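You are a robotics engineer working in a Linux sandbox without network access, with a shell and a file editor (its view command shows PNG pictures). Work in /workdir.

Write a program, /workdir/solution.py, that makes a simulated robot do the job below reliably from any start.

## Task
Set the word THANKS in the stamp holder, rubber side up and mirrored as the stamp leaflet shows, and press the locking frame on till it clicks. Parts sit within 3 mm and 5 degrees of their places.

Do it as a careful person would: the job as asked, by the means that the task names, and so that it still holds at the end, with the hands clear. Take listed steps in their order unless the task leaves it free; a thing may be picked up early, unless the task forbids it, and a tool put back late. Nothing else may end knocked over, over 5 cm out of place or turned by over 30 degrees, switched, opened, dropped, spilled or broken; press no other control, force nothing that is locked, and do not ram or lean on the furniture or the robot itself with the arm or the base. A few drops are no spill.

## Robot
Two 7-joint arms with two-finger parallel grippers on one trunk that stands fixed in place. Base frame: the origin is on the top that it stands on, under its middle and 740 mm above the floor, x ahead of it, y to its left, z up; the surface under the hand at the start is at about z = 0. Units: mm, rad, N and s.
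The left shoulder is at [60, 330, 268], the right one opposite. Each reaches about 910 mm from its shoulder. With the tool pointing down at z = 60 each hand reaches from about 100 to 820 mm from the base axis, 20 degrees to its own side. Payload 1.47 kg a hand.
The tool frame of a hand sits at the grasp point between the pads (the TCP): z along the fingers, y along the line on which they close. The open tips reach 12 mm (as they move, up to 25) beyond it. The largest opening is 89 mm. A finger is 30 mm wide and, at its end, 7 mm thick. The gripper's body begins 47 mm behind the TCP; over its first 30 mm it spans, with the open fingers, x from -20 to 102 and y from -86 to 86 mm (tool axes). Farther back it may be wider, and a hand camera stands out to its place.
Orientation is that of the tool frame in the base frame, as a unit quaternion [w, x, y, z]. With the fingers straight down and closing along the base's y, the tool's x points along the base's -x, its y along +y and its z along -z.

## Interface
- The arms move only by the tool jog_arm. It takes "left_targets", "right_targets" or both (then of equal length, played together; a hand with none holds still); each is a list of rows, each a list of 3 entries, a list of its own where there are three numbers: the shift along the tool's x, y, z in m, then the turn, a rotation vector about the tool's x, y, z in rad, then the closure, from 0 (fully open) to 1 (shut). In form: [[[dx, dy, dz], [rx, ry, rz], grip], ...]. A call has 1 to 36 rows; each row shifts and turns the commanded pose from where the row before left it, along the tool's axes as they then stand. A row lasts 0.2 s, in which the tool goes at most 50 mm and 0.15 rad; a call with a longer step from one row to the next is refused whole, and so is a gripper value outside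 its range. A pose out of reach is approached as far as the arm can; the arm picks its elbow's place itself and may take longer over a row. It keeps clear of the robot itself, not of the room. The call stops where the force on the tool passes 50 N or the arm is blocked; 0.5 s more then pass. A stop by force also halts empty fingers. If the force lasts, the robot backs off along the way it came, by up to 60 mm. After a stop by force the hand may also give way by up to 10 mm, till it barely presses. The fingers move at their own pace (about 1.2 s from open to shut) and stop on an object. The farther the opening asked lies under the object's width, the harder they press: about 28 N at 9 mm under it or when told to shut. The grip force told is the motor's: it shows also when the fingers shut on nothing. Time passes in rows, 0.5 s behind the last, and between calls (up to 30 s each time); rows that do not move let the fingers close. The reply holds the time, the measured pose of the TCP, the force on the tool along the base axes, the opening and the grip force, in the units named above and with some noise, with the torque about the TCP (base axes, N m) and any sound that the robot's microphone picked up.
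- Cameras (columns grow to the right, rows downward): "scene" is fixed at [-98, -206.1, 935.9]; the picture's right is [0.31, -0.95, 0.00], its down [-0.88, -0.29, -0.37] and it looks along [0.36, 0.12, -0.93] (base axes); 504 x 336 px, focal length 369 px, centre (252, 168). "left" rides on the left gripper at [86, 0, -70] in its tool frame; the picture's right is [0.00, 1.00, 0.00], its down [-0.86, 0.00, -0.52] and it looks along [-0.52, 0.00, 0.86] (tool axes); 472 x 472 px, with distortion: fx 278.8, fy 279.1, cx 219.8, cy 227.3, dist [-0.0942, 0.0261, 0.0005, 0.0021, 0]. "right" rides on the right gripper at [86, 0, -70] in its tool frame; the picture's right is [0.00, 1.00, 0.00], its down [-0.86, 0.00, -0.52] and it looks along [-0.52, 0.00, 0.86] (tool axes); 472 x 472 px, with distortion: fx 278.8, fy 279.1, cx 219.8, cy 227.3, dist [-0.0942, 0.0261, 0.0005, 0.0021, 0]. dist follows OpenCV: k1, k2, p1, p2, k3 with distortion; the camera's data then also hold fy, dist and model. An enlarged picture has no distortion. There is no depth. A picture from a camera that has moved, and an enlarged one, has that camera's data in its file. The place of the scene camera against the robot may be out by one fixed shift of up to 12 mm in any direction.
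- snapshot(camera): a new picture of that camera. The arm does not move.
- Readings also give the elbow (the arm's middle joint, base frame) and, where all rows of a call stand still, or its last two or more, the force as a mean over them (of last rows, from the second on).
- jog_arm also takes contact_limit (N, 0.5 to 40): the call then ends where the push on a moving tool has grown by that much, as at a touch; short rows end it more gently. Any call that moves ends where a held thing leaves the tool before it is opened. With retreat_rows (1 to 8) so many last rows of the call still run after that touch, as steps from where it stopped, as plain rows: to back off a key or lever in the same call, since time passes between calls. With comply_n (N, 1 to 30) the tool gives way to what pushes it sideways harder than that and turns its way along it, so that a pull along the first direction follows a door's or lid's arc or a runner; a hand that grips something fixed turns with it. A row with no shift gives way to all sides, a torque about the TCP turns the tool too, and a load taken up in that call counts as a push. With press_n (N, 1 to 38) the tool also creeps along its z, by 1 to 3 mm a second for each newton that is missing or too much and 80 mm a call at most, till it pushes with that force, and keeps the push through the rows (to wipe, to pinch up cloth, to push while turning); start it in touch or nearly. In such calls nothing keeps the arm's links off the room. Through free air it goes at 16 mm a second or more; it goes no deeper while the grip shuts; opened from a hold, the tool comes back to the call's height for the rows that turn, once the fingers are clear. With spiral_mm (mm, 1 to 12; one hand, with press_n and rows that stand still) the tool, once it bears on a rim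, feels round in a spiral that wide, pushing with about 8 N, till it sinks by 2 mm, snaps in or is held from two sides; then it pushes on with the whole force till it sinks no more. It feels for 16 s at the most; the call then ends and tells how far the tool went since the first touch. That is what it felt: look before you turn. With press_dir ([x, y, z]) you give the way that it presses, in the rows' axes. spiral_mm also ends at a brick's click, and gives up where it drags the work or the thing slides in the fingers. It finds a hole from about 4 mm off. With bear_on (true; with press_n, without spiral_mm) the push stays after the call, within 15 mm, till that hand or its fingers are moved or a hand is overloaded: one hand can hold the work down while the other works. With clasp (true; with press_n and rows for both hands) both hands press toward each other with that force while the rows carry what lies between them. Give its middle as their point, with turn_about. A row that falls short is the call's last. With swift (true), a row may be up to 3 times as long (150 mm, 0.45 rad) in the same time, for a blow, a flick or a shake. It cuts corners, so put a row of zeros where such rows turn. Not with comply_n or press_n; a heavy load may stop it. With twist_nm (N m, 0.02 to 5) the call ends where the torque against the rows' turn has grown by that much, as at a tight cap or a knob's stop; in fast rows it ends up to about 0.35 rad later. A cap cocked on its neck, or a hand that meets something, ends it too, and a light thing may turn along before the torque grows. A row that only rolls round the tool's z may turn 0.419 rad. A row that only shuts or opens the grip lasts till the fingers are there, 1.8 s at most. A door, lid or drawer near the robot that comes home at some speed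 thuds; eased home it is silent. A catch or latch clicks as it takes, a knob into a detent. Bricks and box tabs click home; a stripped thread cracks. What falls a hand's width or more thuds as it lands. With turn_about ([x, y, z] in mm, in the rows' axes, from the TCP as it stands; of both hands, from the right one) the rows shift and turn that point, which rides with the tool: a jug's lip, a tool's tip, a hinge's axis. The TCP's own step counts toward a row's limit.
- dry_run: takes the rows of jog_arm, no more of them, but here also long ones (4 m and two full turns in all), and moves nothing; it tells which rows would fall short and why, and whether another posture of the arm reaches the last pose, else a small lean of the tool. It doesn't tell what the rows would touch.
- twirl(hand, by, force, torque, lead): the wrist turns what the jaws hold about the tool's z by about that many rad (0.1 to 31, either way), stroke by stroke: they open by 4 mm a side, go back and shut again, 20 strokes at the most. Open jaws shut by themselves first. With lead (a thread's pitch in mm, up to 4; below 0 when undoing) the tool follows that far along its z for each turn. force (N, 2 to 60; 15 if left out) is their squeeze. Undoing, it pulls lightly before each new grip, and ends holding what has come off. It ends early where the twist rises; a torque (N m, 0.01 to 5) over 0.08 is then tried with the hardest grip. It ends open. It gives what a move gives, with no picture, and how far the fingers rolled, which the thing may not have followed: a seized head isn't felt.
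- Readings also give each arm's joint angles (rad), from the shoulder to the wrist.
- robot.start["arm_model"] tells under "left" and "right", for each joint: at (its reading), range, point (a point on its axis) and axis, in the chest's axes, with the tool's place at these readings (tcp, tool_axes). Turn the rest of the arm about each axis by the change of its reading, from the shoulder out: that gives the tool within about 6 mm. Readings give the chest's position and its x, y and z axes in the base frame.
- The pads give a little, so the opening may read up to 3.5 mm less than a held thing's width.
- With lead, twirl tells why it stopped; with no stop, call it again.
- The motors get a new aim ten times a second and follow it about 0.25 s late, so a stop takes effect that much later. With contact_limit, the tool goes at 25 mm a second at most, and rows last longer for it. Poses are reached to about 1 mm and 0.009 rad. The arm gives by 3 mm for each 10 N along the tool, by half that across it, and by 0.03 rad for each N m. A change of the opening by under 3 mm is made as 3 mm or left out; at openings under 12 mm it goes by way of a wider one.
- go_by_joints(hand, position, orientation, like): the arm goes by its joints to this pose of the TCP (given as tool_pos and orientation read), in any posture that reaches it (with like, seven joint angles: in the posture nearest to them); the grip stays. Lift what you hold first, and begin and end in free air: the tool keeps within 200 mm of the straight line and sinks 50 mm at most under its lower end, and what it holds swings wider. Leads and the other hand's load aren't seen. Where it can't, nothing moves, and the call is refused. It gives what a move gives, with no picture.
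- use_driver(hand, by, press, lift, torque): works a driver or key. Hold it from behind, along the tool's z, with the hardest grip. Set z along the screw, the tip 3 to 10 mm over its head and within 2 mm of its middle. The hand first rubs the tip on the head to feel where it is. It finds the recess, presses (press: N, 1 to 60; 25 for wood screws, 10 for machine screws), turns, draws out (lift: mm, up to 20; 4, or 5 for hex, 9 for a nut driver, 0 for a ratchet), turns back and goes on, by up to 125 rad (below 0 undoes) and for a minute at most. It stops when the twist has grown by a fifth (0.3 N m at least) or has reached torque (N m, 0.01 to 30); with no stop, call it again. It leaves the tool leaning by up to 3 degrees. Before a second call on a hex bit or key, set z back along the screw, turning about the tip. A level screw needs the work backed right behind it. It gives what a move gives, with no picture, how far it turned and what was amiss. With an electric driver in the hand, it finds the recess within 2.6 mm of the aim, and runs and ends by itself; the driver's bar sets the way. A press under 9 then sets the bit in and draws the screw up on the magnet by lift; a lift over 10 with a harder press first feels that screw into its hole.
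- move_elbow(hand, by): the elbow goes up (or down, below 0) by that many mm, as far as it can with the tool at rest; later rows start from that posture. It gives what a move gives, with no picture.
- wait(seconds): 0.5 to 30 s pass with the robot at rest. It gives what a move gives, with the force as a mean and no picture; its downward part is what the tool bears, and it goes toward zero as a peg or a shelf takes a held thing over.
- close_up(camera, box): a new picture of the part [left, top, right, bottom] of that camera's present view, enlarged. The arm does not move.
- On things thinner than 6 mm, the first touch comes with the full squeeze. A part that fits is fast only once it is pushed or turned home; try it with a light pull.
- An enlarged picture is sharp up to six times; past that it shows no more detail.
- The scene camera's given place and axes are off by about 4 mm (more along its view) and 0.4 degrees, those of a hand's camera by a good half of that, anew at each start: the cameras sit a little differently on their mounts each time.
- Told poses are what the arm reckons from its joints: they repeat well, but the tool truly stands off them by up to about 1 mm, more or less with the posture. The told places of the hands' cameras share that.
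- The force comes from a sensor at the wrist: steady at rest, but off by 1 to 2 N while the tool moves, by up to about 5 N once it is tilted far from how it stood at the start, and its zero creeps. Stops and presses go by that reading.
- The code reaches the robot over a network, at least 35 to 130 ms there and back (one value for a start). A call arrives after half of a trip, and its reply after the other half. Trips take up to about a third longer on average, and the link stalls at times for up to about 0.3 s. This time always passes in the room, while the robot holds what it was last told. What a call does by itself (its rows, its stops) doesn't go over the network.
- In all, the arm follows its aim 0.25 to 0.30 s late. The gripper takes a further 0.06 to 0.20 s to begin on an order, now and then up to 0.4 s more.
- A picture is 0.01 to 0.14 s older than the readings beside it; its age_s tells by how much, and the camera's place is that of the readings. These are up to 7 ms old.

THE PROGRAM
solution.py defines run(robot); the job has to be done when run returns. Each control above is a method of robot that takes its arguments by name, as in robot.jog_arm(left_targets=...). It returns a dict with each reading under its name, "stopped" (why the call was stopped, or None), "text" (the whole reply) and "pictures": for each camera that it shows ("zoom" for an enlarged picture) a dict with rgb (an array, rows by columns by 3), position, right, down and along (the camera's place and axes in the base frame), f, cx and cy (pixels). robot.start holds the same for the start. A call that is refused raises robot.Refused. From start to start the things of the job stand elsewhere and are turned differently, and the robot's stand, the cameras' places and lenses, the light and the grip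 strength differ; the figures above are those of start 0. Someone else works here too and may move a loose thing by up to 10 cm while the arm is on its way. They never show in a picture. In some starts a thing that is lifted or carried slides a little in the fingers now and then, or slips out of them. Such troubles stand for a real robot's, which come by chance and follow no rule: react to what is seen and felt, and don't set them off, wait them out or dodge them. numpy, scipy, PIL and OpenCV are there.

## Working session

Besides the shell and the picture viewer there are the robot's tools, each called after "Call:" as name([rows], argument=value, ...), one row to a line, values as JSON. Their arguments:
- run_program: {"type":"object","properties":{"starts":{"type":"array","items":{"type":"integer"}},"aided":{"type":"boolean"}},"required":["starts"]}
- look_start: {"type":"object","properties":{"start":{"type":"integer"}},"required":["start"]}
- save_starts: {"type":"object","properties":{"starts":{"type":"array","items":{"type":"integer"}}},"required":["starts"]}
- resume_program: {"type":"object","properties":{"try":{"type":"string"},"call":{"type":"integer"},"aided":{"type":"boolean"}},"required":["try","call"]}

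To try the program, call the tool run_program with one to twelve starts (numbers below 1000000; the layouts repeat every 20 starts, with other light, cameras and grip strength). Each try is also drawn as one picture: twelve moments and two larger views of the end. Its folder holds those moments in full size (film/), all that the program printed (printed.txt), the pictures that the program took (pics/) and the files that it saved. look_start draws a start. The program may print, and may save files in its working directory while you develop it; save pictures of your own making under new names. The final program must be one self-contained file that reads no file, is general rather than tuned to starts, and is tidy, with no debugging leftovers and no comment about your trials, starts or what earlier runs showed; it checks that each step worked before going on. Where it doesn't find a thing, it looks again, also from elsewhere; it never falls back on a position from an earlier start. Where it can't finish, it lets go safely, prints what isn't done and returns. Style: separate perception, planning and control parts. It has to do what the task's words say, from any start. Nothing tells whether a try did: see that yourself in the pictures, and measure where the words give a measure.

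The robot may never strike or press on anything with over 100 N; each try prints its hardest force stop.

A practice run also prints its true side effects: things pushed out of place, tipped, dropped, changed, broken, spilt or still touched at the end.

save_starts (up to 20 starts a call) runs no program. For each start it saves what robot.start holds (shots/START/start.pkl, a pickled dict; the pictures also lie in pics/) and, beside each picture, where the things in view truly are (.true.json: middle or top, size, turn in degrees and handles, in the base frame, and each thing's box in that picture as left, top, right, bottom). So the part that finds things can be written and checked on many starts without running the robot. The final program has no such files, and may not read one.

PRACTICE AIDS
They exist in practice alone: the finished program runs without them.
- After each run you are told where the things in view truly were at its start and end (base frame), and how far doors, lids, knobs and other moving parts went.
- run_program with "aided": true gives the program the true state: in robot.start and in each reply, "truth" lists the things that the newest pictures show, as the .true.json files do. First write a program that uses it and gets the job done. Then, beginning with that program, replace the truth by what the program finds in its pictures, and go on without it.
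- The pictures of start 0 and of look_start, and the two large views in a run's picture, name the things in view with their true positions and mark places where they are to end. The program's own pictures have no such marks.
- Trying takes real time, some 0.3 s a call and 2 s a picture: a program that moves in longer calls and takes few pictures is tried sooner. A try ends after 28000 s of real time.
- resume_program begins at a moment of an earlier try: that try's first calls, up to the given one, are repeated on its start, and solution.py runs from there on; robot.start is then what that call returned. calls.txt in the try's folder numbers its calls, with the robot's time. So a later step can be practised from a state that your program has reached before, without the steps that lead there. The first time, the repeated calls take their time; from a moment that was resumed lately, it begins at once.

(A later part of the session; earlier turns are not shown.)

```bash
cd /workdir; ls dev dev/src; wc -l dev/src/*; cat dev/src/p6_control.py
```

```text
dev:
_e.py
a.png
b.png
base0.py
build.sh
c1.txt
c2.txt
col.py
col2.py
col3.py
data.py
dims.py
dumps.py
e1.py
e2.py
ed.py
ed.sh
env.sh
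exp.sh
fix.pkl
fl.sh
letters.pkl
lg.sh
m0.png
m1.png
mont.py
o1.txt
o2.txt
ov.py
sol.py
sol_old.py
src
src_bak_ctx4
src_bak_ctx5a
src_bak_ctx6a
src_bak_ctx7a
src_bak_ctx7b
src_bak_ctx8a
src_bak_ctx8b
src_bak_ctx9a
src_bak_ctx9b
t10.py
t11.py
t12.py
t13.py
t14.py
t15.py
t16.py
t17.py
t18.py
t19.py
t2.py
t20.py
t21.py
t3.py
t4.py
t5.py
t6.py
t7.py
t8.py
t9.py
t_back.py
t_cover.py
t_find.py
t_held.py
t_held2.py
t_held2_lib.py
t_held3.py
t_hover.py
t_lint.py
t_ng.py
t_ng2.py
t_park.py
t_peg.py
t_peg2.py
t_pk.py
t_pk2.py
t_pk3.py
t_plan.py
t_real.py
t_reg.py
t_room.py
t_room2.py
t_route.py
t_route2.py
t_route3.py
t_seat.py
t_starts.py
t_sw10.py
t_sw2.py
t_sw3.py
t_sw4.py
t_sw5.py
t_sw6.py
t_sw7.py
t_sw8.py
t_sw9.py
t_swings.py
t_view.py
x_common.py
x_drop.py
x_pegdrop.py
x_res.py
x_res2.py
x_swing.py
x_swing2.py
x_swing3.py
x_swing4.py

dev/src:
p1_base.py
p2_fit.py
p3_find.py
p4_scene.py
p5_plan.py
p6_control.py
p7_job.py
p9_dev.py
   352 dev/src/p1_base.py
   179 dev/src/p2_fit.py
   399 dev/src/p3_find.py
    76 dev/src/p4_scene.py
   682 dev/src/p5_plan.py
   176 dev/src/p6_control.py
   761 dev/src/p7_job.py
    26 dev/src/p9_dev.py
  2651 total


# ======================================================================================
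# Control
# ======================================================================================

class Mishap(Exception):
    """A step did not work out; the job takes stock and tries again."""


class Refusal(Mishap):
    """The robot would not carry out a call."""


class Link:
    """The robot, with its latest readings."""

    def __init__(self, robot):
        self.robot = robot
        self.readings = dict(robot.start)
        self.clicks = 0

    def call(self, control, **arguments):
        try:
            reply = getattr(self.robot, control)(**arguments)
        except self.robot.Refused as refusal:
            raise Refusal(f'{control} was refused: {refusal}') from refusal
        self.readings.update(reply)
        self.clicks += bool(re.search(r'heard:.*(snap|click)', reply.get('text', '')))
        return reply


class Arm:
    """One arm with its gripper."""

    ROWS_PER_CALL = 36
    WIDEST_TURN = 40 * DEG  # larger turns are made by the joints, so that the wrist is not wound up

    def __init__(self, link, side):
        self.link, self.side = link, side
        self.closure = 0.0

    def reading(self, name):
        return self.link.readings[f'{self.side}_{name}']

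    @property
    def tool(self):
        w, x, y, z = self.reading('orientation')
        return pose(Rotation.from_quat((x, y, z, w)).as_matrix(), self.reading('tool_pos'))

    @property
    def opening(self):
        return self.reading('opening')

    @property
    def joints(self):
        return np.array(self.reading('joint angles'))

    def rows(self, poses):
        """Rows that lead through poses; each makes up for the rounding of the one before."""
        at, rows = self.tool, []
        for target in poses:
            step = inverse(at) @ target
            shift, spin = np.round(step[:3, 3], 1), np.round(turn_vector(step), 4)
            at = at @ pose(turn(spin), shift)
            rows.append([(shift / 1000).tolist(), spin.tolist(), self.closure])
        return rows

    def jog(self, rows, **options):
        reply = self.link.call('jog_arm', **{f'{self.side}_targets': rows}, **options)
        note('  jog', self.side[0], len(rows), options, self.tool[:3, 3], 'q', self.joints, 'F', self.reading('ft_force'), 'op', self.opening, reply['stopped'], extras(reply))  # DEV
        return reply

    def follow(self, poses, **options):
        """Go through poses; returns why the arm stopped on the way, or None."""
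        if poses and gap(self.tool, poses[-1])[1] > self.WIDEST_TURN:
            raise Mishap(f'the {self.side} wrist would have to turn too far')
        rows = self.rows(poses)
        for first in range(0, len(rows), self.ROWS_PER_CALL):
            if stopped := self.jog(rows[first:first + self.ROWS_PER_CALL], **options)['stopped']:
                return stopped
        return None

    def move(self, target, step=ROW_SHIFT, **options):
        return self.follow(line(self.tool, target, step), **options)

    def travel(self, target):
        """Move through free air, unless the tool is as good as there."""
        if not is_near(self.tool, target, 3, 1.5) and (stopped := self.move(target)):
            raise Mishap(f'the {self.side} arm was stopped on its way: {stopped}')

    def rise(self, height):
        """Go straight up; a stop because something has left the fingers doesn't end that."""
        target = shifted(self.tool, Z * height)
        if 'left the tool' in (self.move(target, 25) or ''):
            self.move(target, 25)

    def swing(self, target, joints):
        """Go by the joints to a pose, in the posture nearest to the given one; False if the robot declines."""
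        x, y, z, w = Rotation.from_matrix(target[:3, :3]).as_quat().tolist()
        try:
            reply = self.link.call('go_by_joints', hand=self.side, position=target[:3, 3].tolist(),
                                   orientation=[w, x, y, z], like=joints.tolist())
        except Refusal:
            note('  declined go_by')  # DEV
            return False
        note('  swing', self.side[0], self.tool[:3, 3], 'q', self.joints, self.joints - joints, reply['stopped'], extras(reply))  # DEV
        if reply['stopped']:
            raise Mishap(f'the {self.side} arm was stopped on its way: {reply["stopped"]}')
        return True

    def dry_run(self, poses):
        return self.link.call('dry_run', **{f'{self.side}_targets': self.rows(poses)})['text']

    def reaches(self, poses):
        """Whether the arm can go straight through these poses from its present posture."""
        text = self.dry_run(poses)
        if 'fall short' in text: note('  dry', text[:260])  # DEV
        return 'fall short' not in text

    def first_blocked(self, poses):
        """The index of the first of some poses on the way to which the arm would meet the robot itself; or None."""
        found = re.search(r'row (\d+): the arm would meet', self.dry_run(poses))
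        return found and int(found[1]) - 1

    def has_posture_for(self, target):
        text = self.dry_run([target])
        return 'fall short' not in text or 'another posture' in text

    def set_opening(self, opening):
        self.closure = round(float(np.clip(1 - opening / WIDEST, 0, 1)), 3)
        self.jog(self.rows([self.tool]))

    def rest(self):
        self.link.call('wait', seconds=0.5)


class Camera:
    """A hand's camera, with the corrections found for its mount and its colours."""

    SMALLEST_BOX = 72

    def __init__(self, arm, picture):
        self.arm = arm
        self.mount = inverse(arm.tool) @ View(picture).told
        self.focus = np.array([picture['f'], picture.get('fy', picture['f'])])
        self.centre = np.array([picture['cx'], picture['cy']])
        self.distortion = np.array(picture.get('dist', np.zeros(5)), float)
        self.size = picture['rgb'].shape[0]
        self.mount_fix, self.balance = None, np.ones(3)

    def tool_for(self, position, along, right):
        """The tool's pose with the camera at a position, looking along a direction."""
        along = unit(np.asarray(along, float))
        down = unit(np.cross(along, right))
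        return pose(np.stack([np.cross(down, along), down, along], 1), position) @ inverse(self.mount)

    def tool_facing(self, point, axes, height):
        """The tool's pose with these axes from which a point shows clear of the fingers, so far below the camera."""
        ray = axes @ self.mount[:3, :3] @ (0, -0.25, 1)
        return pose(axes, point + ray * height / ray[2] - axes @ self.mount[:3, 3])

    def look(self, point=None, half=0.0):
        """A view of all that the camera sees, or enlarged to so many mm around a point."""
        box = [0, 0, self.size, self.size]
        if point is not None:
            local = apply(inverse(self.arm.tool @ self.mount), point)
            flat = np.clip(local[:2] / max(local[2], 1.0), -1.2, 1.2)
            bulge = np.polyval([self.distortion[1], self.distortion[0], 1], flat @ flat)
            middle = self.centre + self.focus * flat * bulge
            reach = int(np.clip(half * self.focus[0] / max(local[2], 1.0), self.SMALLEST_BOX / 2, self.size / 2))
            middle = np.clip(middle.astype(int), reach, self.size - reach)
            box = [*(middle - reach).tolist(), *(middle + reach).tolist()]
        picture = self.arm.link.call('close_up', camera=self.arm.side, box=box)['pictures']['zoom']
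        fingers = [finger.placed(self.arm.tool, 0.8) for finger in finger_boxes(self.arm.opening)]
        return View(picture, np.eye(4) if self.mount_fix is None else self.mount_fix, self.balance, fingers)
```

```bash
cd /workdir; cat dev/src/p7_job.py
```

```text
# ======================================================================================
# The job
# ======================================================================================

class Hand:
    """An arm, its camera and what it holds."""

    def __init__(self, link, side):
        self.side = side
        self.arm = Arm(link, side)
        self.camera = Camera(self.arm, link.readings['pictures'][side])
        chest = pose(np.transpose(link.readings['chest axes']), link.readings['chest position'])
        self.model = ArmModel(link.readings['arm_model'][side], chest, self.camera.mount)
        self.outward = np.sign(self.model.shoulder[1])
        self.parked = False
        self.holding = self.purpose = self.taken_from = self.part_in_tool = self.part_in_camera = None

    @property
    def shape(self):
        return FRAME if self.holding is FRAME else PEG

    @property
    def part(self):
        return self.arm.tool @ self.part_in_tool

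    def tool_for(self, part):
        return part @ inverse(self.part_in_tool)

    def grip(self, name, part, purpose):
        """Take note that the fingers have shut on a part in a pose."""
        self.holding, self.purpose, self.taken_from = name, purpose, part
        self.part_in_tool, self.part_in_camera = squared(inverse(self.arm.tool) @ part), None

    def load(self):
        """Points on what the hand holds, in the tool's frame."""
        boxes = [] if self.holding is None else self.shape.solids(self.part_in_tool)
        return np.vstack([np.zeros((0, 3))] + [box.skin(8) for box in boxes])

    def feel(self):
        """Notice if the fingers have lost what they held."""
        self.arm.rest()
        if self.arm.opening < 12:
            self.holding = None


class Job:
    # The camera's place, the point that it looks at, and by how many degrees it is turned about the vertical.
    VIEWPOINTS = [((185, -70, 470), (385, -10, 0), 0), ((200, 60, 400), (350, 140, 0), 0),
                  ((200, -200, 400), (385, -240, 0), 0), ((280, 170, 300), (370, 300, 0), 0),
                  ((190, 0, 360), (140, 0, 0), -60)]
    # For each of four sides from which to look at a point: azimuths and tilts to try, in degrees.
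    SIDES = [((125, 31), (125, 15), (100, 10)), ((40, 0), (25, 12)), ((-45, 10), (-30, 0)), ((-130, 15), (-110, 5))]
    PARKING = {WORKER: pose(tool_axes(120 * DEG), (330, -450, 250)), HELPER: pose(tool_axes(0), (-160, 760, 280))}
    DITHER = [(0, 0), (0, 0), (0.5, 0), (-0.5, 0), (0, 0.5), (0, -0.5)]
    HOVER = 55.0
    STEPS_PER_PART, MISHAPS_IN_A_ROW = 50, 8

    def __init__(self, robot):
        self.link = Link(robot)
        self.hands = {side: Hand(self.link, side) for side in (WORKER, HELPER)}
        self.worker = self.hands[WORKER]
        self.scene = Scene()
        self.planner = Planner(self.scene, {side: hand.model for side, hand in self.hands.items()})
        self.moved_aside, self.mishaps = set(), 0
        self.word_checked = self.locked = False

    # ---- Moving about

    def park(self, hand):
        if not hand.parked and not self.go(hand, self.PARKING[hand.side]):
            raise Mishap(f'the {hand.side} arm found no way to its parking place')
        hand.parked = True

    def go(self, hand, goal, then=()):
        """Go up, across and down to a pose from which further ones are in reach; False if there is no such way."""
        arm = hand.arm
        if np.isinf(hand.model.strain(hand.model.posture(goal))) or not all(map(arm.has_posture_for, [*then, goal])):
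            return False
        router = self.planner.router(hand.side, arm.opening, hand.load())
        while len(router.declined) < 10 and (route := router.route(arm.tool, arm.joints, goal)):
            leg = self.drive(hand, route, router.legs(route, arm.ROWS_PER_CALL))
            if leg is not None:
                note('  leg declined', leg, [(s.by_joints, s.pose[:3, 3].round()) for s in route])  # DEV
                router.declined.append((route[leg].joints, route[leg + 1].joints))
            elif arm.reaches([goal, *then]):
                arm.travel(goal)
                return True
            else:
                break
        note('no route', hand.side, goal[:3, 3], arm.joints); dump('route', vars(self.scene), hand.side, arm.tool, arm.joints, goal, arm.opening, hand.load())  # DEV
        return False

    def drive(self, hand, route, legs):
        """Take a route if a dry run finds it clear; returns the index of a leg that the robot declines, or None."""
        arm = hand.arm
        blocked = arm.first_blocked([at for leg in legs for at in leg])
        if blocked is not None:
            return [index for index, leg in enumerate(legs) for _ in leg][blocked]
        hand.parked = False
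        for index, stop in enumerate(route[1:]):
            if not stop.by_joints:
                arm.travel(stop.pose)
            elif not arm.swing(stop.pose, stop.joints):
                return index
        return None

    def bring_in(self, hand):
        """Make room for a hand, and get its camera ready."""
        for other in self.hands.values():
            if other is not hand:
                self.park(other)
        if hand.camera.mount_fix is None and self.scene.holder is not None:
            self.calibrate(hand)

    def back_off(self):
        """Draw both hands back from the shelf, and raise the elbows."""
        for hand in self.hands.values():
            arm = hand.arm
            goal = lifted_to(shifted(arm.tool, X * min(0.0, 290 - arm.tool[0, 3])), 290)
            for joints in hand.model.retreat(arm.joints, goal):
                arm.swing(hand.model.forward(joints)[0], joints)

    # ---- Looking

    def viewpoints(self):
        """Take the working hand from one viewpoint over the table to the next; with each mishap they shift a little."""
        hand = self.worker
        self.bring_in(hand)
        if hand.holding is None:
            hand.arm.set_opening(WIDEST)
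        shift = min(8 * self.mishaps, 30) * turn(Z * 2.4 * self.mishaps) @ X
        for position, point, spin in self.VIEWPOINTS:
            tool = hand.camera.tool_for(position + shift, np.subtract(point, position), turn(Z * spin * DEG) @ Y)
            if self.go(hand, tool):
                hand.arm.rest()
                yield hand.camera

    def survey(self):
        """Look anew for all that is not in a hand, from as many viewpoints as it takes."""
        scene = self.scene
        held = {hand.holding for hand in self.hands.values()}
        missing = {BOARD, LEAFLET, HOLDER, FRAME, *WORD} - scene.seated - held
        if self.worker.camera.mount_fix is not None and scene.leaflet is not None:
            missing -= {BOARD, LEAFLET}
        sightings = {}
        for camera in self.viewpoints():
            missing -= self.find_furniture(camera, missing)
            if missing & {BOARD, LEAFLET, HOLDER}:
                continue
            if camera.mount_fix is None:
                self.calibrate(self.worker)
                scene.leaflet = None
                return self.survey()
            for letter, fit in self.find_pegs(camera, missing):
                if fit.support > sightings.get(letter, 0.0):
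                    sightings[letter], scene.loose[letter] = fit.support, fit.pose
            missing -= {letter for letter, support in sightings.items() if support > SURE_PEG}
            note('survey', {k: middle_of(v).round() for k, v in scene.loose.items()}, scene.holder[:3, 3], len(missing))  # DEV
            if not missing:
                break
        for letter in missing & set(scene.loose) - set(sightings):
            del scene.loose[letter]
        if FRAME in missing and scene.holder is not None:
            self.seek_frame()
        if missing & {BOARD, LEAFLET} or HOLDER in missing and not scene.frame_hides_holder():
            raise Mishap('the board, the leaflet or the holder was not found')

    def circle(self, hand, point, height):
        """Take a hand's camera to four sides of a point, one after the other."""
        hand.arm.set_opening(WIDEST)
        ahead = heading(point - hand.model.shoulder)
        for side in self.SIDES:
            turns = (tool_axes(ahead - hand.outward * azimuth * DEG, tilt * DEG) for azimuth, tilt in side)
            if any(self.go(hand, hand.camera.tool_facing(point, axes, height)) for axes in turns):
                hand.arm.rest()
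                yield hand.camera

    def seek_frame(self):
        """Look from all sides for a frame that does not lie face up on the mat."""
        scene = self.scene
        scene.frame = None
        for along in (0, 180, -180) if self.worker.holding is None else ():
            centre = apply(scene.board, (along, 20, MAT_TOP))
            views = [camera.look() for camera in self.circle(self.worker, centre, 260)]
            dump('fallen', [pack(view) for view in views], centre, vars(scene), self.link.readings.get('truth'))  # DEV
            if len(views) > 1 and (fit := find_fallen_frame(views, centre, scene)):
                scene.frame = fit.pose
                return

    def find_furniture(self, camera, wanted):
        """Look for the larger ones of the wanted things, and return those found."""
        scene, view, found = self.scene, camera.look(), set()
        if BOARD in wanted:
            if (board := find_board(view, (280, 0))) is None:
                return found
            scene.board = board
            camera.balance = camera.balance * white_balance(view, board)
            found.add(BOARD)
        if LEAFLET in wanted and (leaflet := find_leaflet(view, scene.board)) is not None:
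            scene.leaflet = leaflet
            found.add(LEAFLET)
        if HOLDER in wanted:
            for guess in (scene.holder, find_bar(view, holder_pattern(scene.seated), HOLDER_HEIGHT, scene.board)):
                if guess is not None and self.refit_holder([camera.look(guess[:3, 3], 110)], guess, (), ROUGHLY_LEVEL):
                    found.add(HOLDER)
                    break
        if FRAME in wanted:
            for guess in (scene.frame, find_bar(view, PATTERNS[FRAME], FRAME_HEIGHT, scene.board)):
                if guess is not None and self.refit_frame([camera.look(guess[:3, 3], 110)], guess, 0.8):
                    found.add(FRAME)
                    break
        return found

    def refit_holder(self, views, guess, blockers=(), freedom=NEAR_LEVEL):
        """Fit the holder near a guess, by its own edges or by the heads of the full row; False if it is not there."""
        scene = self.scene
        guess = on_mat(guess)
        pegs = [box for letter in scene.seated for box in PEG.solids(guess @ seat(letter), 1.5)]
        options = [(HOLDER, [*blockers, *pegs, *scene.blockers([HOLDER, BOARD, *scene.seated])], 0.78, 60)]
        if len(scene.seated) == len(WORD):
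            options.append((ROW, blockers, 0.62, 200))
        for shape, hiding, least_support, least_count in options:
            fit = track(views, shape, guess, hiding, freedom, least_support + 0.14)
            for view in views[:1 + (shape is ROW)]: snap(view, [(shape, fit.pose)], hiding)  # DEV
            note('holder', shape is ROW, fit.pose[:3, 3], turn_vector(fit.pose) / DEG, round(fit.support, 2), fit.count)  # DEV
            if fit.support > least_support and fit.count > least_count:
                scene.holder = fit.pose
                return True
        return False

    def refit_frame(self, views, guess, least_support):
        """Fit the frame near a guess; False if it is not there."""
        scene, blockers = self.scene, self.scene.blockers([FRAME, BOARD])
        fit = track(views, FRAME, guess, blockers, ROUGHLY_LEVEL if lies_flat(guess) else ANY_WAY, least_support + 0.1)
        snap(views[0], [(FRAME, fit.pose)], blockers); note('frame', apply(fit.pose, FRAME_MIDDLE), fit.pose[:3, 2], round(fit.support, 2), fit.count, round(scene.frame_gap(fit.pose), 1))  # DEV
        if fit.support > least_support and fit.count > 200 and abs(scene.frame_gap(fit.pose)) < 3.5:
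            scene.frame = fit.pose
            return True
        return False

    def find_pegs(self, camera, wanted):
        """Look for the wanted pegs; gives a letter with a fit for each sighting, till there is a sure one."""
        scene = self.scene
        letters = [letter for letter in WORD if letter in wanted]
        tiles = [camera.look((x, y, 0), 145) for x in (100, 370) for y in (-300, -100, 100, 300) if letters]
        for tile in tiles:
            tile.blockers += LEAFLET.solids(scene.leaflet)

        def on_table(points):
            return (points[:, 0] > -60) & (points[:, 0] < 560) & (np.abs(points[:, 1]) < 460)

        def unlikeliness(spot):
            """Wood looks much like some of the paints, so spots on the holder come last."""
            return HOLDER.solids(scene.holder)[0].distance(spot[1]) < 4, -spot[0]

        for letter in letters:
            spots = [spot for tile in tiles for spot in paint_spots(tile, letter, 22, on_table)]
            tried = []
            for _, point in sorted(spots, key=unlikeliness):
                if len(tried) < 12 and all(np.linalg.norm(point - other) > 20 for other in tried):
                    tried.append(point)
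                    view = camera.look(point, 48)
                    dump('peg', pack(view), letter, point, vars(scene))  # DEV
                    if fit := find_peg(view, letter, point, scene):
                        yield letter, fit
                        if fit.support > SURE_PEG:
                            break

    def calibrate(self, hand):
        """Find how a hand's camera truly sits on its mount, by looking at the holder from four sides."""
        scene, camera, views, fits = self.scene, hand.camera, [], []
        top = apply(scene.holder, (0, 0, HOLDER_HEIGHT))
        for _ in self.circle(hand, top, 200):
            view = camera.look(top, 100)
            view.blockers += scene.blockers([HOLDER, BOARD])
            fit = track([view], HOLDER, scene.holder, freedom=ROUGHLY_LEVEL)
            note('calib', fit.pose[:3, 3], fit.support)  # DEV
            if fit.support > 0.7:
                views.append(view)
                fits.append(fit)
        if len(views) < 3:
            raise Mishap(f'the {hand.side} camera did not see the holder from enough sides')
        camera.mount_fix, holder = solve_mount(views, fits)
        note('mount', camera.mount_fix[:3, 3], turn_vector(camera.mount_fix) / DEG, holder[:3, 3])  # DEV
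        scene.holder = on_mat(holder)
        camera.balance = camera.balance * white_balance(camera.look(), scene.board)

    # ---- Taking and setting down

    def hover(self, grasps, part):
        """Bring a hand over the first of some grasps that the arm can reach, and return that grasp."""
        for grasp in itertools.islice(grasps, 200):
            hand, tool = self.hands[grasp.hand], part @ grasp.tool
            self.bring_in(hand)
            above = shifted(tool, Z * self.HOVER)
< truncated lines 298-440 >
...      self.look_at_holder(hand)
            self.line_up(hand, over_rim(2) @ pose(at=(*dither, 0)), corners, tolerance)
            arm.move(shifted(arm.tool, -Z * (height() + 2)), 2, contact_limit=3.5)
            note('PLUNGE', dither, apply(inverse(seat_now()), hand.part[:3, 3]))  # DEV
            if 3 < height() < depth - 3:
                arm.move(shifted(arm.tool, -Z * (height() + 2)), 2, contact_limit=8)
                note('PUSH', apply(inverse(seat_now()), hand.part[:3, 3]))  # DEV
            if height() < 5:
                return True
            arm.rise(depth + 4 - height())
        return False

    # ---- The steps

    def fetch(self, letter):
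        """Pick a letter's peg up; where it or its pocket is hemmed in, pick a neighbour up to move that aside."""
        scene, loose = self.scene, self.scene.loose
        if letter not in loose:
            raise Mishap(f'the {letter} was not found')
        if later := [other for other in WORD[WORD.index(letter):] if other in scene.seated]:
            letter = later[-1]
            scene.seated.remove(letter)
            loose[letter] = scene.holder @ seat(letter)
        if self.take_peg(letter, due=not later):
            return
        dump('nograsp', vars(self.scene), letter, dict(self.planner.ruled_out))  # DEV
        self.planner.widen_choice()
        for other in self.planner.neighbours(letter):
            if other not in self.moved_aside:
                self.moved_aside.add(other)
                if other is FRAME:
                    return self.fetch_frame(due=False)
                if self.take_peg(other, due=False):
                    return
        raise Mishap(f'no grasp was found for the {letter}')

    def take_peg(self, letter, due):
        """Pick a peg up after a close look; False if there is no grasp for it."""
        scene = self.scene
        for _ in range(4):
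            peg = scene.loose[letter]
            purpose, grasp = self.hover_for(self.planner.peg_grasps(letter, due), peg)
            if grasp is None:
                return False
            view = self.hands[grasp.hand].camera.look(middle_of(peg), 40)
            dump('peg', pack(view), letter, middle_of(peg), vars(scene))  # DEV
            fit = find_peg(view, letter, middle_of(peg), scene, peg)
            if fit is None:
                raise Mishap(f'the {letter} is no longer where it was')
            seen = fit.pose
            if letter in SAME_UPSIDE_DOWN or not stands(seen):
                seen = min((seen, seen @ HALF_TURN), key=lambda at: gap(at, peg)[1])
            scene.loose[letter] = seen
            note('hover', letter, purpose, grasp.hand, 'tip', apply(grasp.tool, (0, 0, 25)), 'tool z', (seen @ grasp.tool)[:3, 2], seen[:3, 3], gap(seen, peg), round(fit.support, 2)); snap(view, [(PEG, seen)])  # DEV
            if is_near(seen, peg, 6, 12) and np.isfinite(self.planner.hand_cost(
                    grasp.hand, seen @ grasp.tool, grasp.opening, self.planner.relief([letter]))):
                self.take(letter, grasp, seen, purpose)
                return True
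        raise Mishap(f'the {letter} could not be pinned down')

    def insert_peg(self, hand):
        """Lower the held peg into its pocket, let go of it and see that it sits."""
        letter, scene = hand.holding, self.scene

        def seat_now():
            return self.planner.seated_pose(letter, inverse(hand.part_in_tool))

        if not self.go(hand, hand.tool_for(shifted(seat_now(), Z * 44)), then=[hand.tool_for(seat_now())]):
            hand.purpose = 'stand'
            return
        self.look_at_holder(hand)
        room = self.planner.room_in_row(letter, inverse(hand.part_in_tool))
        note('room', room, self.planner.foot_seen(inverse(hand.part_in_tool)))  # DEV
        if room < 0.8:
            hand.purpose = 'stand'
            return
        hand.arm.travel(hand.tool_for(shifted(seat_now(), Z * 40)))
        if not self.sink_in(hand, seat_now, POCKET_DEPTH, PEG_CORNERS[:8:2], 0.17):
            hand.purpose = 'stand'
            return
        self.let_go(hand)
        scene.seated.add(letter)
        self.moved_aside.clear()
        self.check_seats([letter])

    def check_seats(self, letters):
        """See from where the hand is that pegs sit in their pockets."""
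        scene, camera = self.scene, self.worker.camera
        views = [camera.look(apply(scene.holder, (0, 0, HOLDER_HEIGHT)), 100)]
        views += [camera.look(middle_of(scene.holder @ seat(letter)), 35) for letter in letters]
        if not self.refit_holder(views, scene.holder):
            self.word_checked = False
        astray = {letter for letter, view in zip(letters, views[1:]) if not is_seated(view, letter, scene)}
        if astray:
            dump('seat', pack(views[0]), pack(views[1]), vars(scene), letters[0])  # DEV
            scene.seated -= astray
            raise Mishap(f'not properly in the holder: {", ".join(sorted(astray))}')

    def check_word(self):
        """Look along the whole row before the frame goes on."""
        hand, scene = self.worker, self.scene
        self.bring_in(hand)
        hand.arm.set_opening(WIDEST)
        top = apply(scene.holder, (0, 0, HOLDER_HEIGHT))
        if not self.go(hand, hand.camera.tool_facing(top, scene.holder[:3, :3] @ tool_axes(np.pi), 200)):
            raise Mishap('there is no way to look at the word')
        hand.arm.rest()
        self.check_seats(WORD)
        self.word_checked = True

    def fetch_frame(self, due):
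        """Pick the frame up after a close look; where the fingers have no room for that, drag it clear."""
        scene = self.scene
        if scene.frame is None:
            raise Mishap('the frame was not found')
        if lies_flat(scene.frame) and scene.frame[2, 2] < 0:
            self.bring_in(self.hands[HELPER])
        for _ in range(3):
            frame = scene.frame
            purpose, grasp = self.hover_for(self.planner.frame_grasps(frame, due), frame)
            if grasp is None:
                self.planner.widen_choice()
                raise Mishap('no grasp was found for the frame')
            note('hover frame', purpose, grasp.hand, grasp.tool[:3, 3], grasp.opening)  # DEV
            if not self.refit_frame([self.hands[grasp.hand].camera.look(frame[:3, 3], 110)], frame, 0.7):
                raise Mishap('the frame is no longer where it was')
            if is_near(scene.frame, frame, 5, 5):
                return self.drag_frame(grasp) if purpose == 'drag' else self.take(FRAME, grasp, scene.frame, purpose)
        raise Mishap('the frame could not be pinned down')

    def drag_frame(self, hook):
        """Put the shut fingertips into the frame's window and draw it aside."""
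        arm, frame = self.hands[hook.hand].arm, self.scene.frame
        tool = frame @ hook.tool
        arm.travel(tool @ pose(at=-Z * 28))
        arm.move(tool, 4, contact_limit=4)
        note('HOOK', gap(arm.tool, tool), hook.tool[:3, 3])  # DEV
        if gap(arm.tool, tool)[0] < 3:
            arm.follow(self.planner.drag(frame, tool), contact_limit=8)
        else:
            self.planner.rule_out(hook.hand, tool, 8, 9)
        arm.move(arm.tool @ pose(at=-Z * 30))
        self.word_checked = False
        self.take_stock()

    def hand_over(self, giver):
        """Turn the frame face up by passing it to the other hand."""
        taker = next(hand for hand in self.hands.values() if hand is not giver)
        back, width = pose(at=-Z * 70), 2 * FRAME_HALF[1]
        giver.purpose = 'lay'
        taker.arm.set_opening(width + 24)
        giving, taking = self.planner.meeting(giver.side, giver.part_in_tool)
        if not (self.go(giver, giving @ back, then=[giving]) and self.go(taker, taking @ back, then=[taking])):
            raise Mishap('the hands found no way to meet')
        giver.arm.travel(giving)
        self.check_hold(giver)
        taking = giver.arm.tool @ inverse(giving) @ self.planner.meeting(giver.side, giver.part_in_tool)[1]
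        if not taker.arm.move(taking, 5, contact_limit=5):
            taker.arm.set_opening(0)
        passed = abs(taker.arm.opening - width) < 4
        leaver = giver if passed else taker
        note('PASSED', passed, taker.arm.opening)  # DEV
        if passed:
            taker.grip(FRAME, giver.part, 'lay')
            taker.taken_from, giver.holding = giver.taken_from, None
        leaver.arm.set_opening(width + 24)
        leaver.arm.travel(leaver.arm.tool @ back @ back)
        taker.arm.travel(taker.arm.tool @ pose(at=-Z * 40))

    def lay_frame_on(self, hand):
        """Lower the held frame around the pegs and let go of it."""
        scene, depth = self.scene, PEG_BODY_TOP - POCKET_DEPTH + 1.5

        def seat_now():
            at = scene.holder @ FRAME_SEAT
            return at if hand.part_in_tool[0, 0] < 0 else at @ HALF_TURN

        hand.purpose = 'lay'
        if not self.go(hand, hand.tool_for(shifted(seat_now(), Z * (depth + 20))), then=[hand.tool_for(seat_now())]):
            return
        self.check_hold(hand)
        hand.arm.travel(hand.tool_for(shifted(seat_now(), Z * (depth + 18))))
        if self.sink_in(hand, seat_now, depth, FRAME_CORNERS, 0.3):
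            scene.frame = hand.part
            self.let_go(hand)

    def press_frame(self):
        """Press on both long sides of the frame with the fingertips till it clicks."""
        scene, hand = self.scene, self.worker
        arm, clicks = hand.arm, self.link.clicks

        def pressing():
            height = FRAME_HEIGHT + finger_reach(PRESS_OPENING)
            return scene.holder @ FRAME_SEAT @ pose(tool_axes(np.pi), (0, 0, height))

        def look():
            arm.rest()
            views = [hand.camera.look(apply(scene.holder, (x, 0, HOLDER_HEIGHT)), 55) for x in (-45, 45)]
            dump('frameon', [pack(view) for view in views], vars(scene))  # DEV
            if not (self.refit_holder(views, scene.holder)
                    and self.refit_frame(views, scene.holder @ FRAME_SEAT, 0.65) and scene.frame_height() < 6):
                raise Mishap('the frame does not lie around the pegs')
            note('frame height', scene.frame_height())  # DEV

        arm.set_opening(WIDEST)
        above = shifted(pressing(), Z * 70)
        if is_near(arm.tool, above, 70, 30):
            arm.travel(above)
        elif not self.go(hand, above, then=[pressing()]):
            raise Mishap('the frame is out of reach')
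        look()
        arm.set_opening(PRESS_OPENING)
        arm.travel(shifted(pressing(), Z * 28))
        arm.move(shifted(pressing(), -Z * 3), 3, contact_limit=4)
        note('TOUCH frame', apply(inverse(pressing()), arm.tool[:3, 3]))  # DEV
        if gap(arm.tool, pressing())[0] > 7:
            raise Mishap('the fingers did not come down on the frame')
        for force in (24, 28, 33, 38):
            arm.jog(arm.rows([arm.tool] * 8), press_n=force)
            note('PRESS', force, apply(inverse(pressing()), arm.tool[:3, 3]), self.link.clicks)  # DEV
            if self.link.clicks > clicks:
                break
        arm.rise(70)
        arm.set_opening(WIDEST)
        self.locked = self.link.clicks > clicks
        look()
        if not self.locked:
            raise Mishap('the frame did not click')

    # ---- The whole

    def advance(self):
        """Take the next step toward the finished stamp."""
        scene = self.scene
        hand = next((hand for hand in self.hands.values() if hand.holding is not None), None)
        letter = next((letter for letter in WORD if letter not in scene.seated), None)
        if hand and hand.purpose == 'flip':
            self.hand_over(hand)
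        elif hand and hand.purpose != 'insert':
            self.set_down(hand)
        elif hand:
            (self.lay_frame_on if hand.holding is FRAME else self.insert_peg)(hand)
        elif scene.frame_hides_holder():
            self.word_checked = False
            self.fetch_frame(due=False)
        elif letter:
            self.fetch(letter)
        elif not self.word_checked:
            self.check_word()
        elif scene.frame_height() > 6:
            self.fetch_frame(due=True)
        else:
            self.press_frame()

    def lift_hands(self):
        for hand in self.hands.values():
            hand.feel()
            if hand.arm.tool[2, 3] < CARRY_HEIGHTS[0]:
                hand.arm.rise(CARRY_HEIGHTS[0] - hand.arm.tool[2, 3])

    def take_stock(self):
        """Get clear of the things, and see where they are now."""
        self.lift_hands()
        for hand in self.hands.values():
            if hand.holding is FRAME:
                self.set_down(hand)
        self.survey()

    def work(self):
        """Go on step by step, and take stock after each mishap, till the frame is locked or nothing helps."""
        self.back_off()
        steps = collections.Counter()
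        while (not self.locked and self.mishaps < self.MISHAPS_IN_A_ROW
               and steps[len(self.scene.seated)] < self.STEPS_PER_PART):
            try:
                if self.mishaps or not steps:
                    self.take_stock()
                steps[len(self.scene.seated)] += 1
                self.advance()
                self.mishaps = 0
            except Exception as mishap:  # a fit or a plan that breaks down counts as a mishap, too
                note('MISHAP', repr(mishap))  # DEV
                if not isinstance(mishap, Mishap): import traceback; traceback.print_exc()  # DEV
                print(f'Looking again: {mishap}')
                self.mishaps += 1

    def empty_hands(self):
        """Put down what is still held: on a free place, or else on whatever lies under it."""
        self.lift_hands()
        for hand in self.hands.values():
            if hand.holding is not None:
                hand.purpose = 'drop'
                try:
                    self.set_down(hand)
                except Mishap:
                    hand.arm.move(shifted(hand.arm.tool, -Z * hand.arm.tool[2, 3]), 5, contact_limit=4)
                    self.let_go(hand)

    def withdraw(self):
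        """Take the hands away from the stamp."""
        self.lift_hands()
        for hand in self.hands.values():
            self.park(hand)

    def report(self):
        if unset := [letter for letter in WORD if letter not in self.scene.seated]:
            print(f'Not done: these letters are not set: {", ".join(unset)}.')
        if self.locked:
            print('The word is set and the frame has clicked on.')
        else:
            print('Not done: the frame has not clicked on.')


def run(robot):
    job = Job(robot)
    for stage in (job.work, job.empty_hands, job.withdraw):
        try:
            stage()
        except Exception as error:  # whatever went wrong, the hands still have to let go and get clear
            import traceback; traceback.print_exc()  # DEV
            print(f'Stopped: {error}')
    job.report()
```

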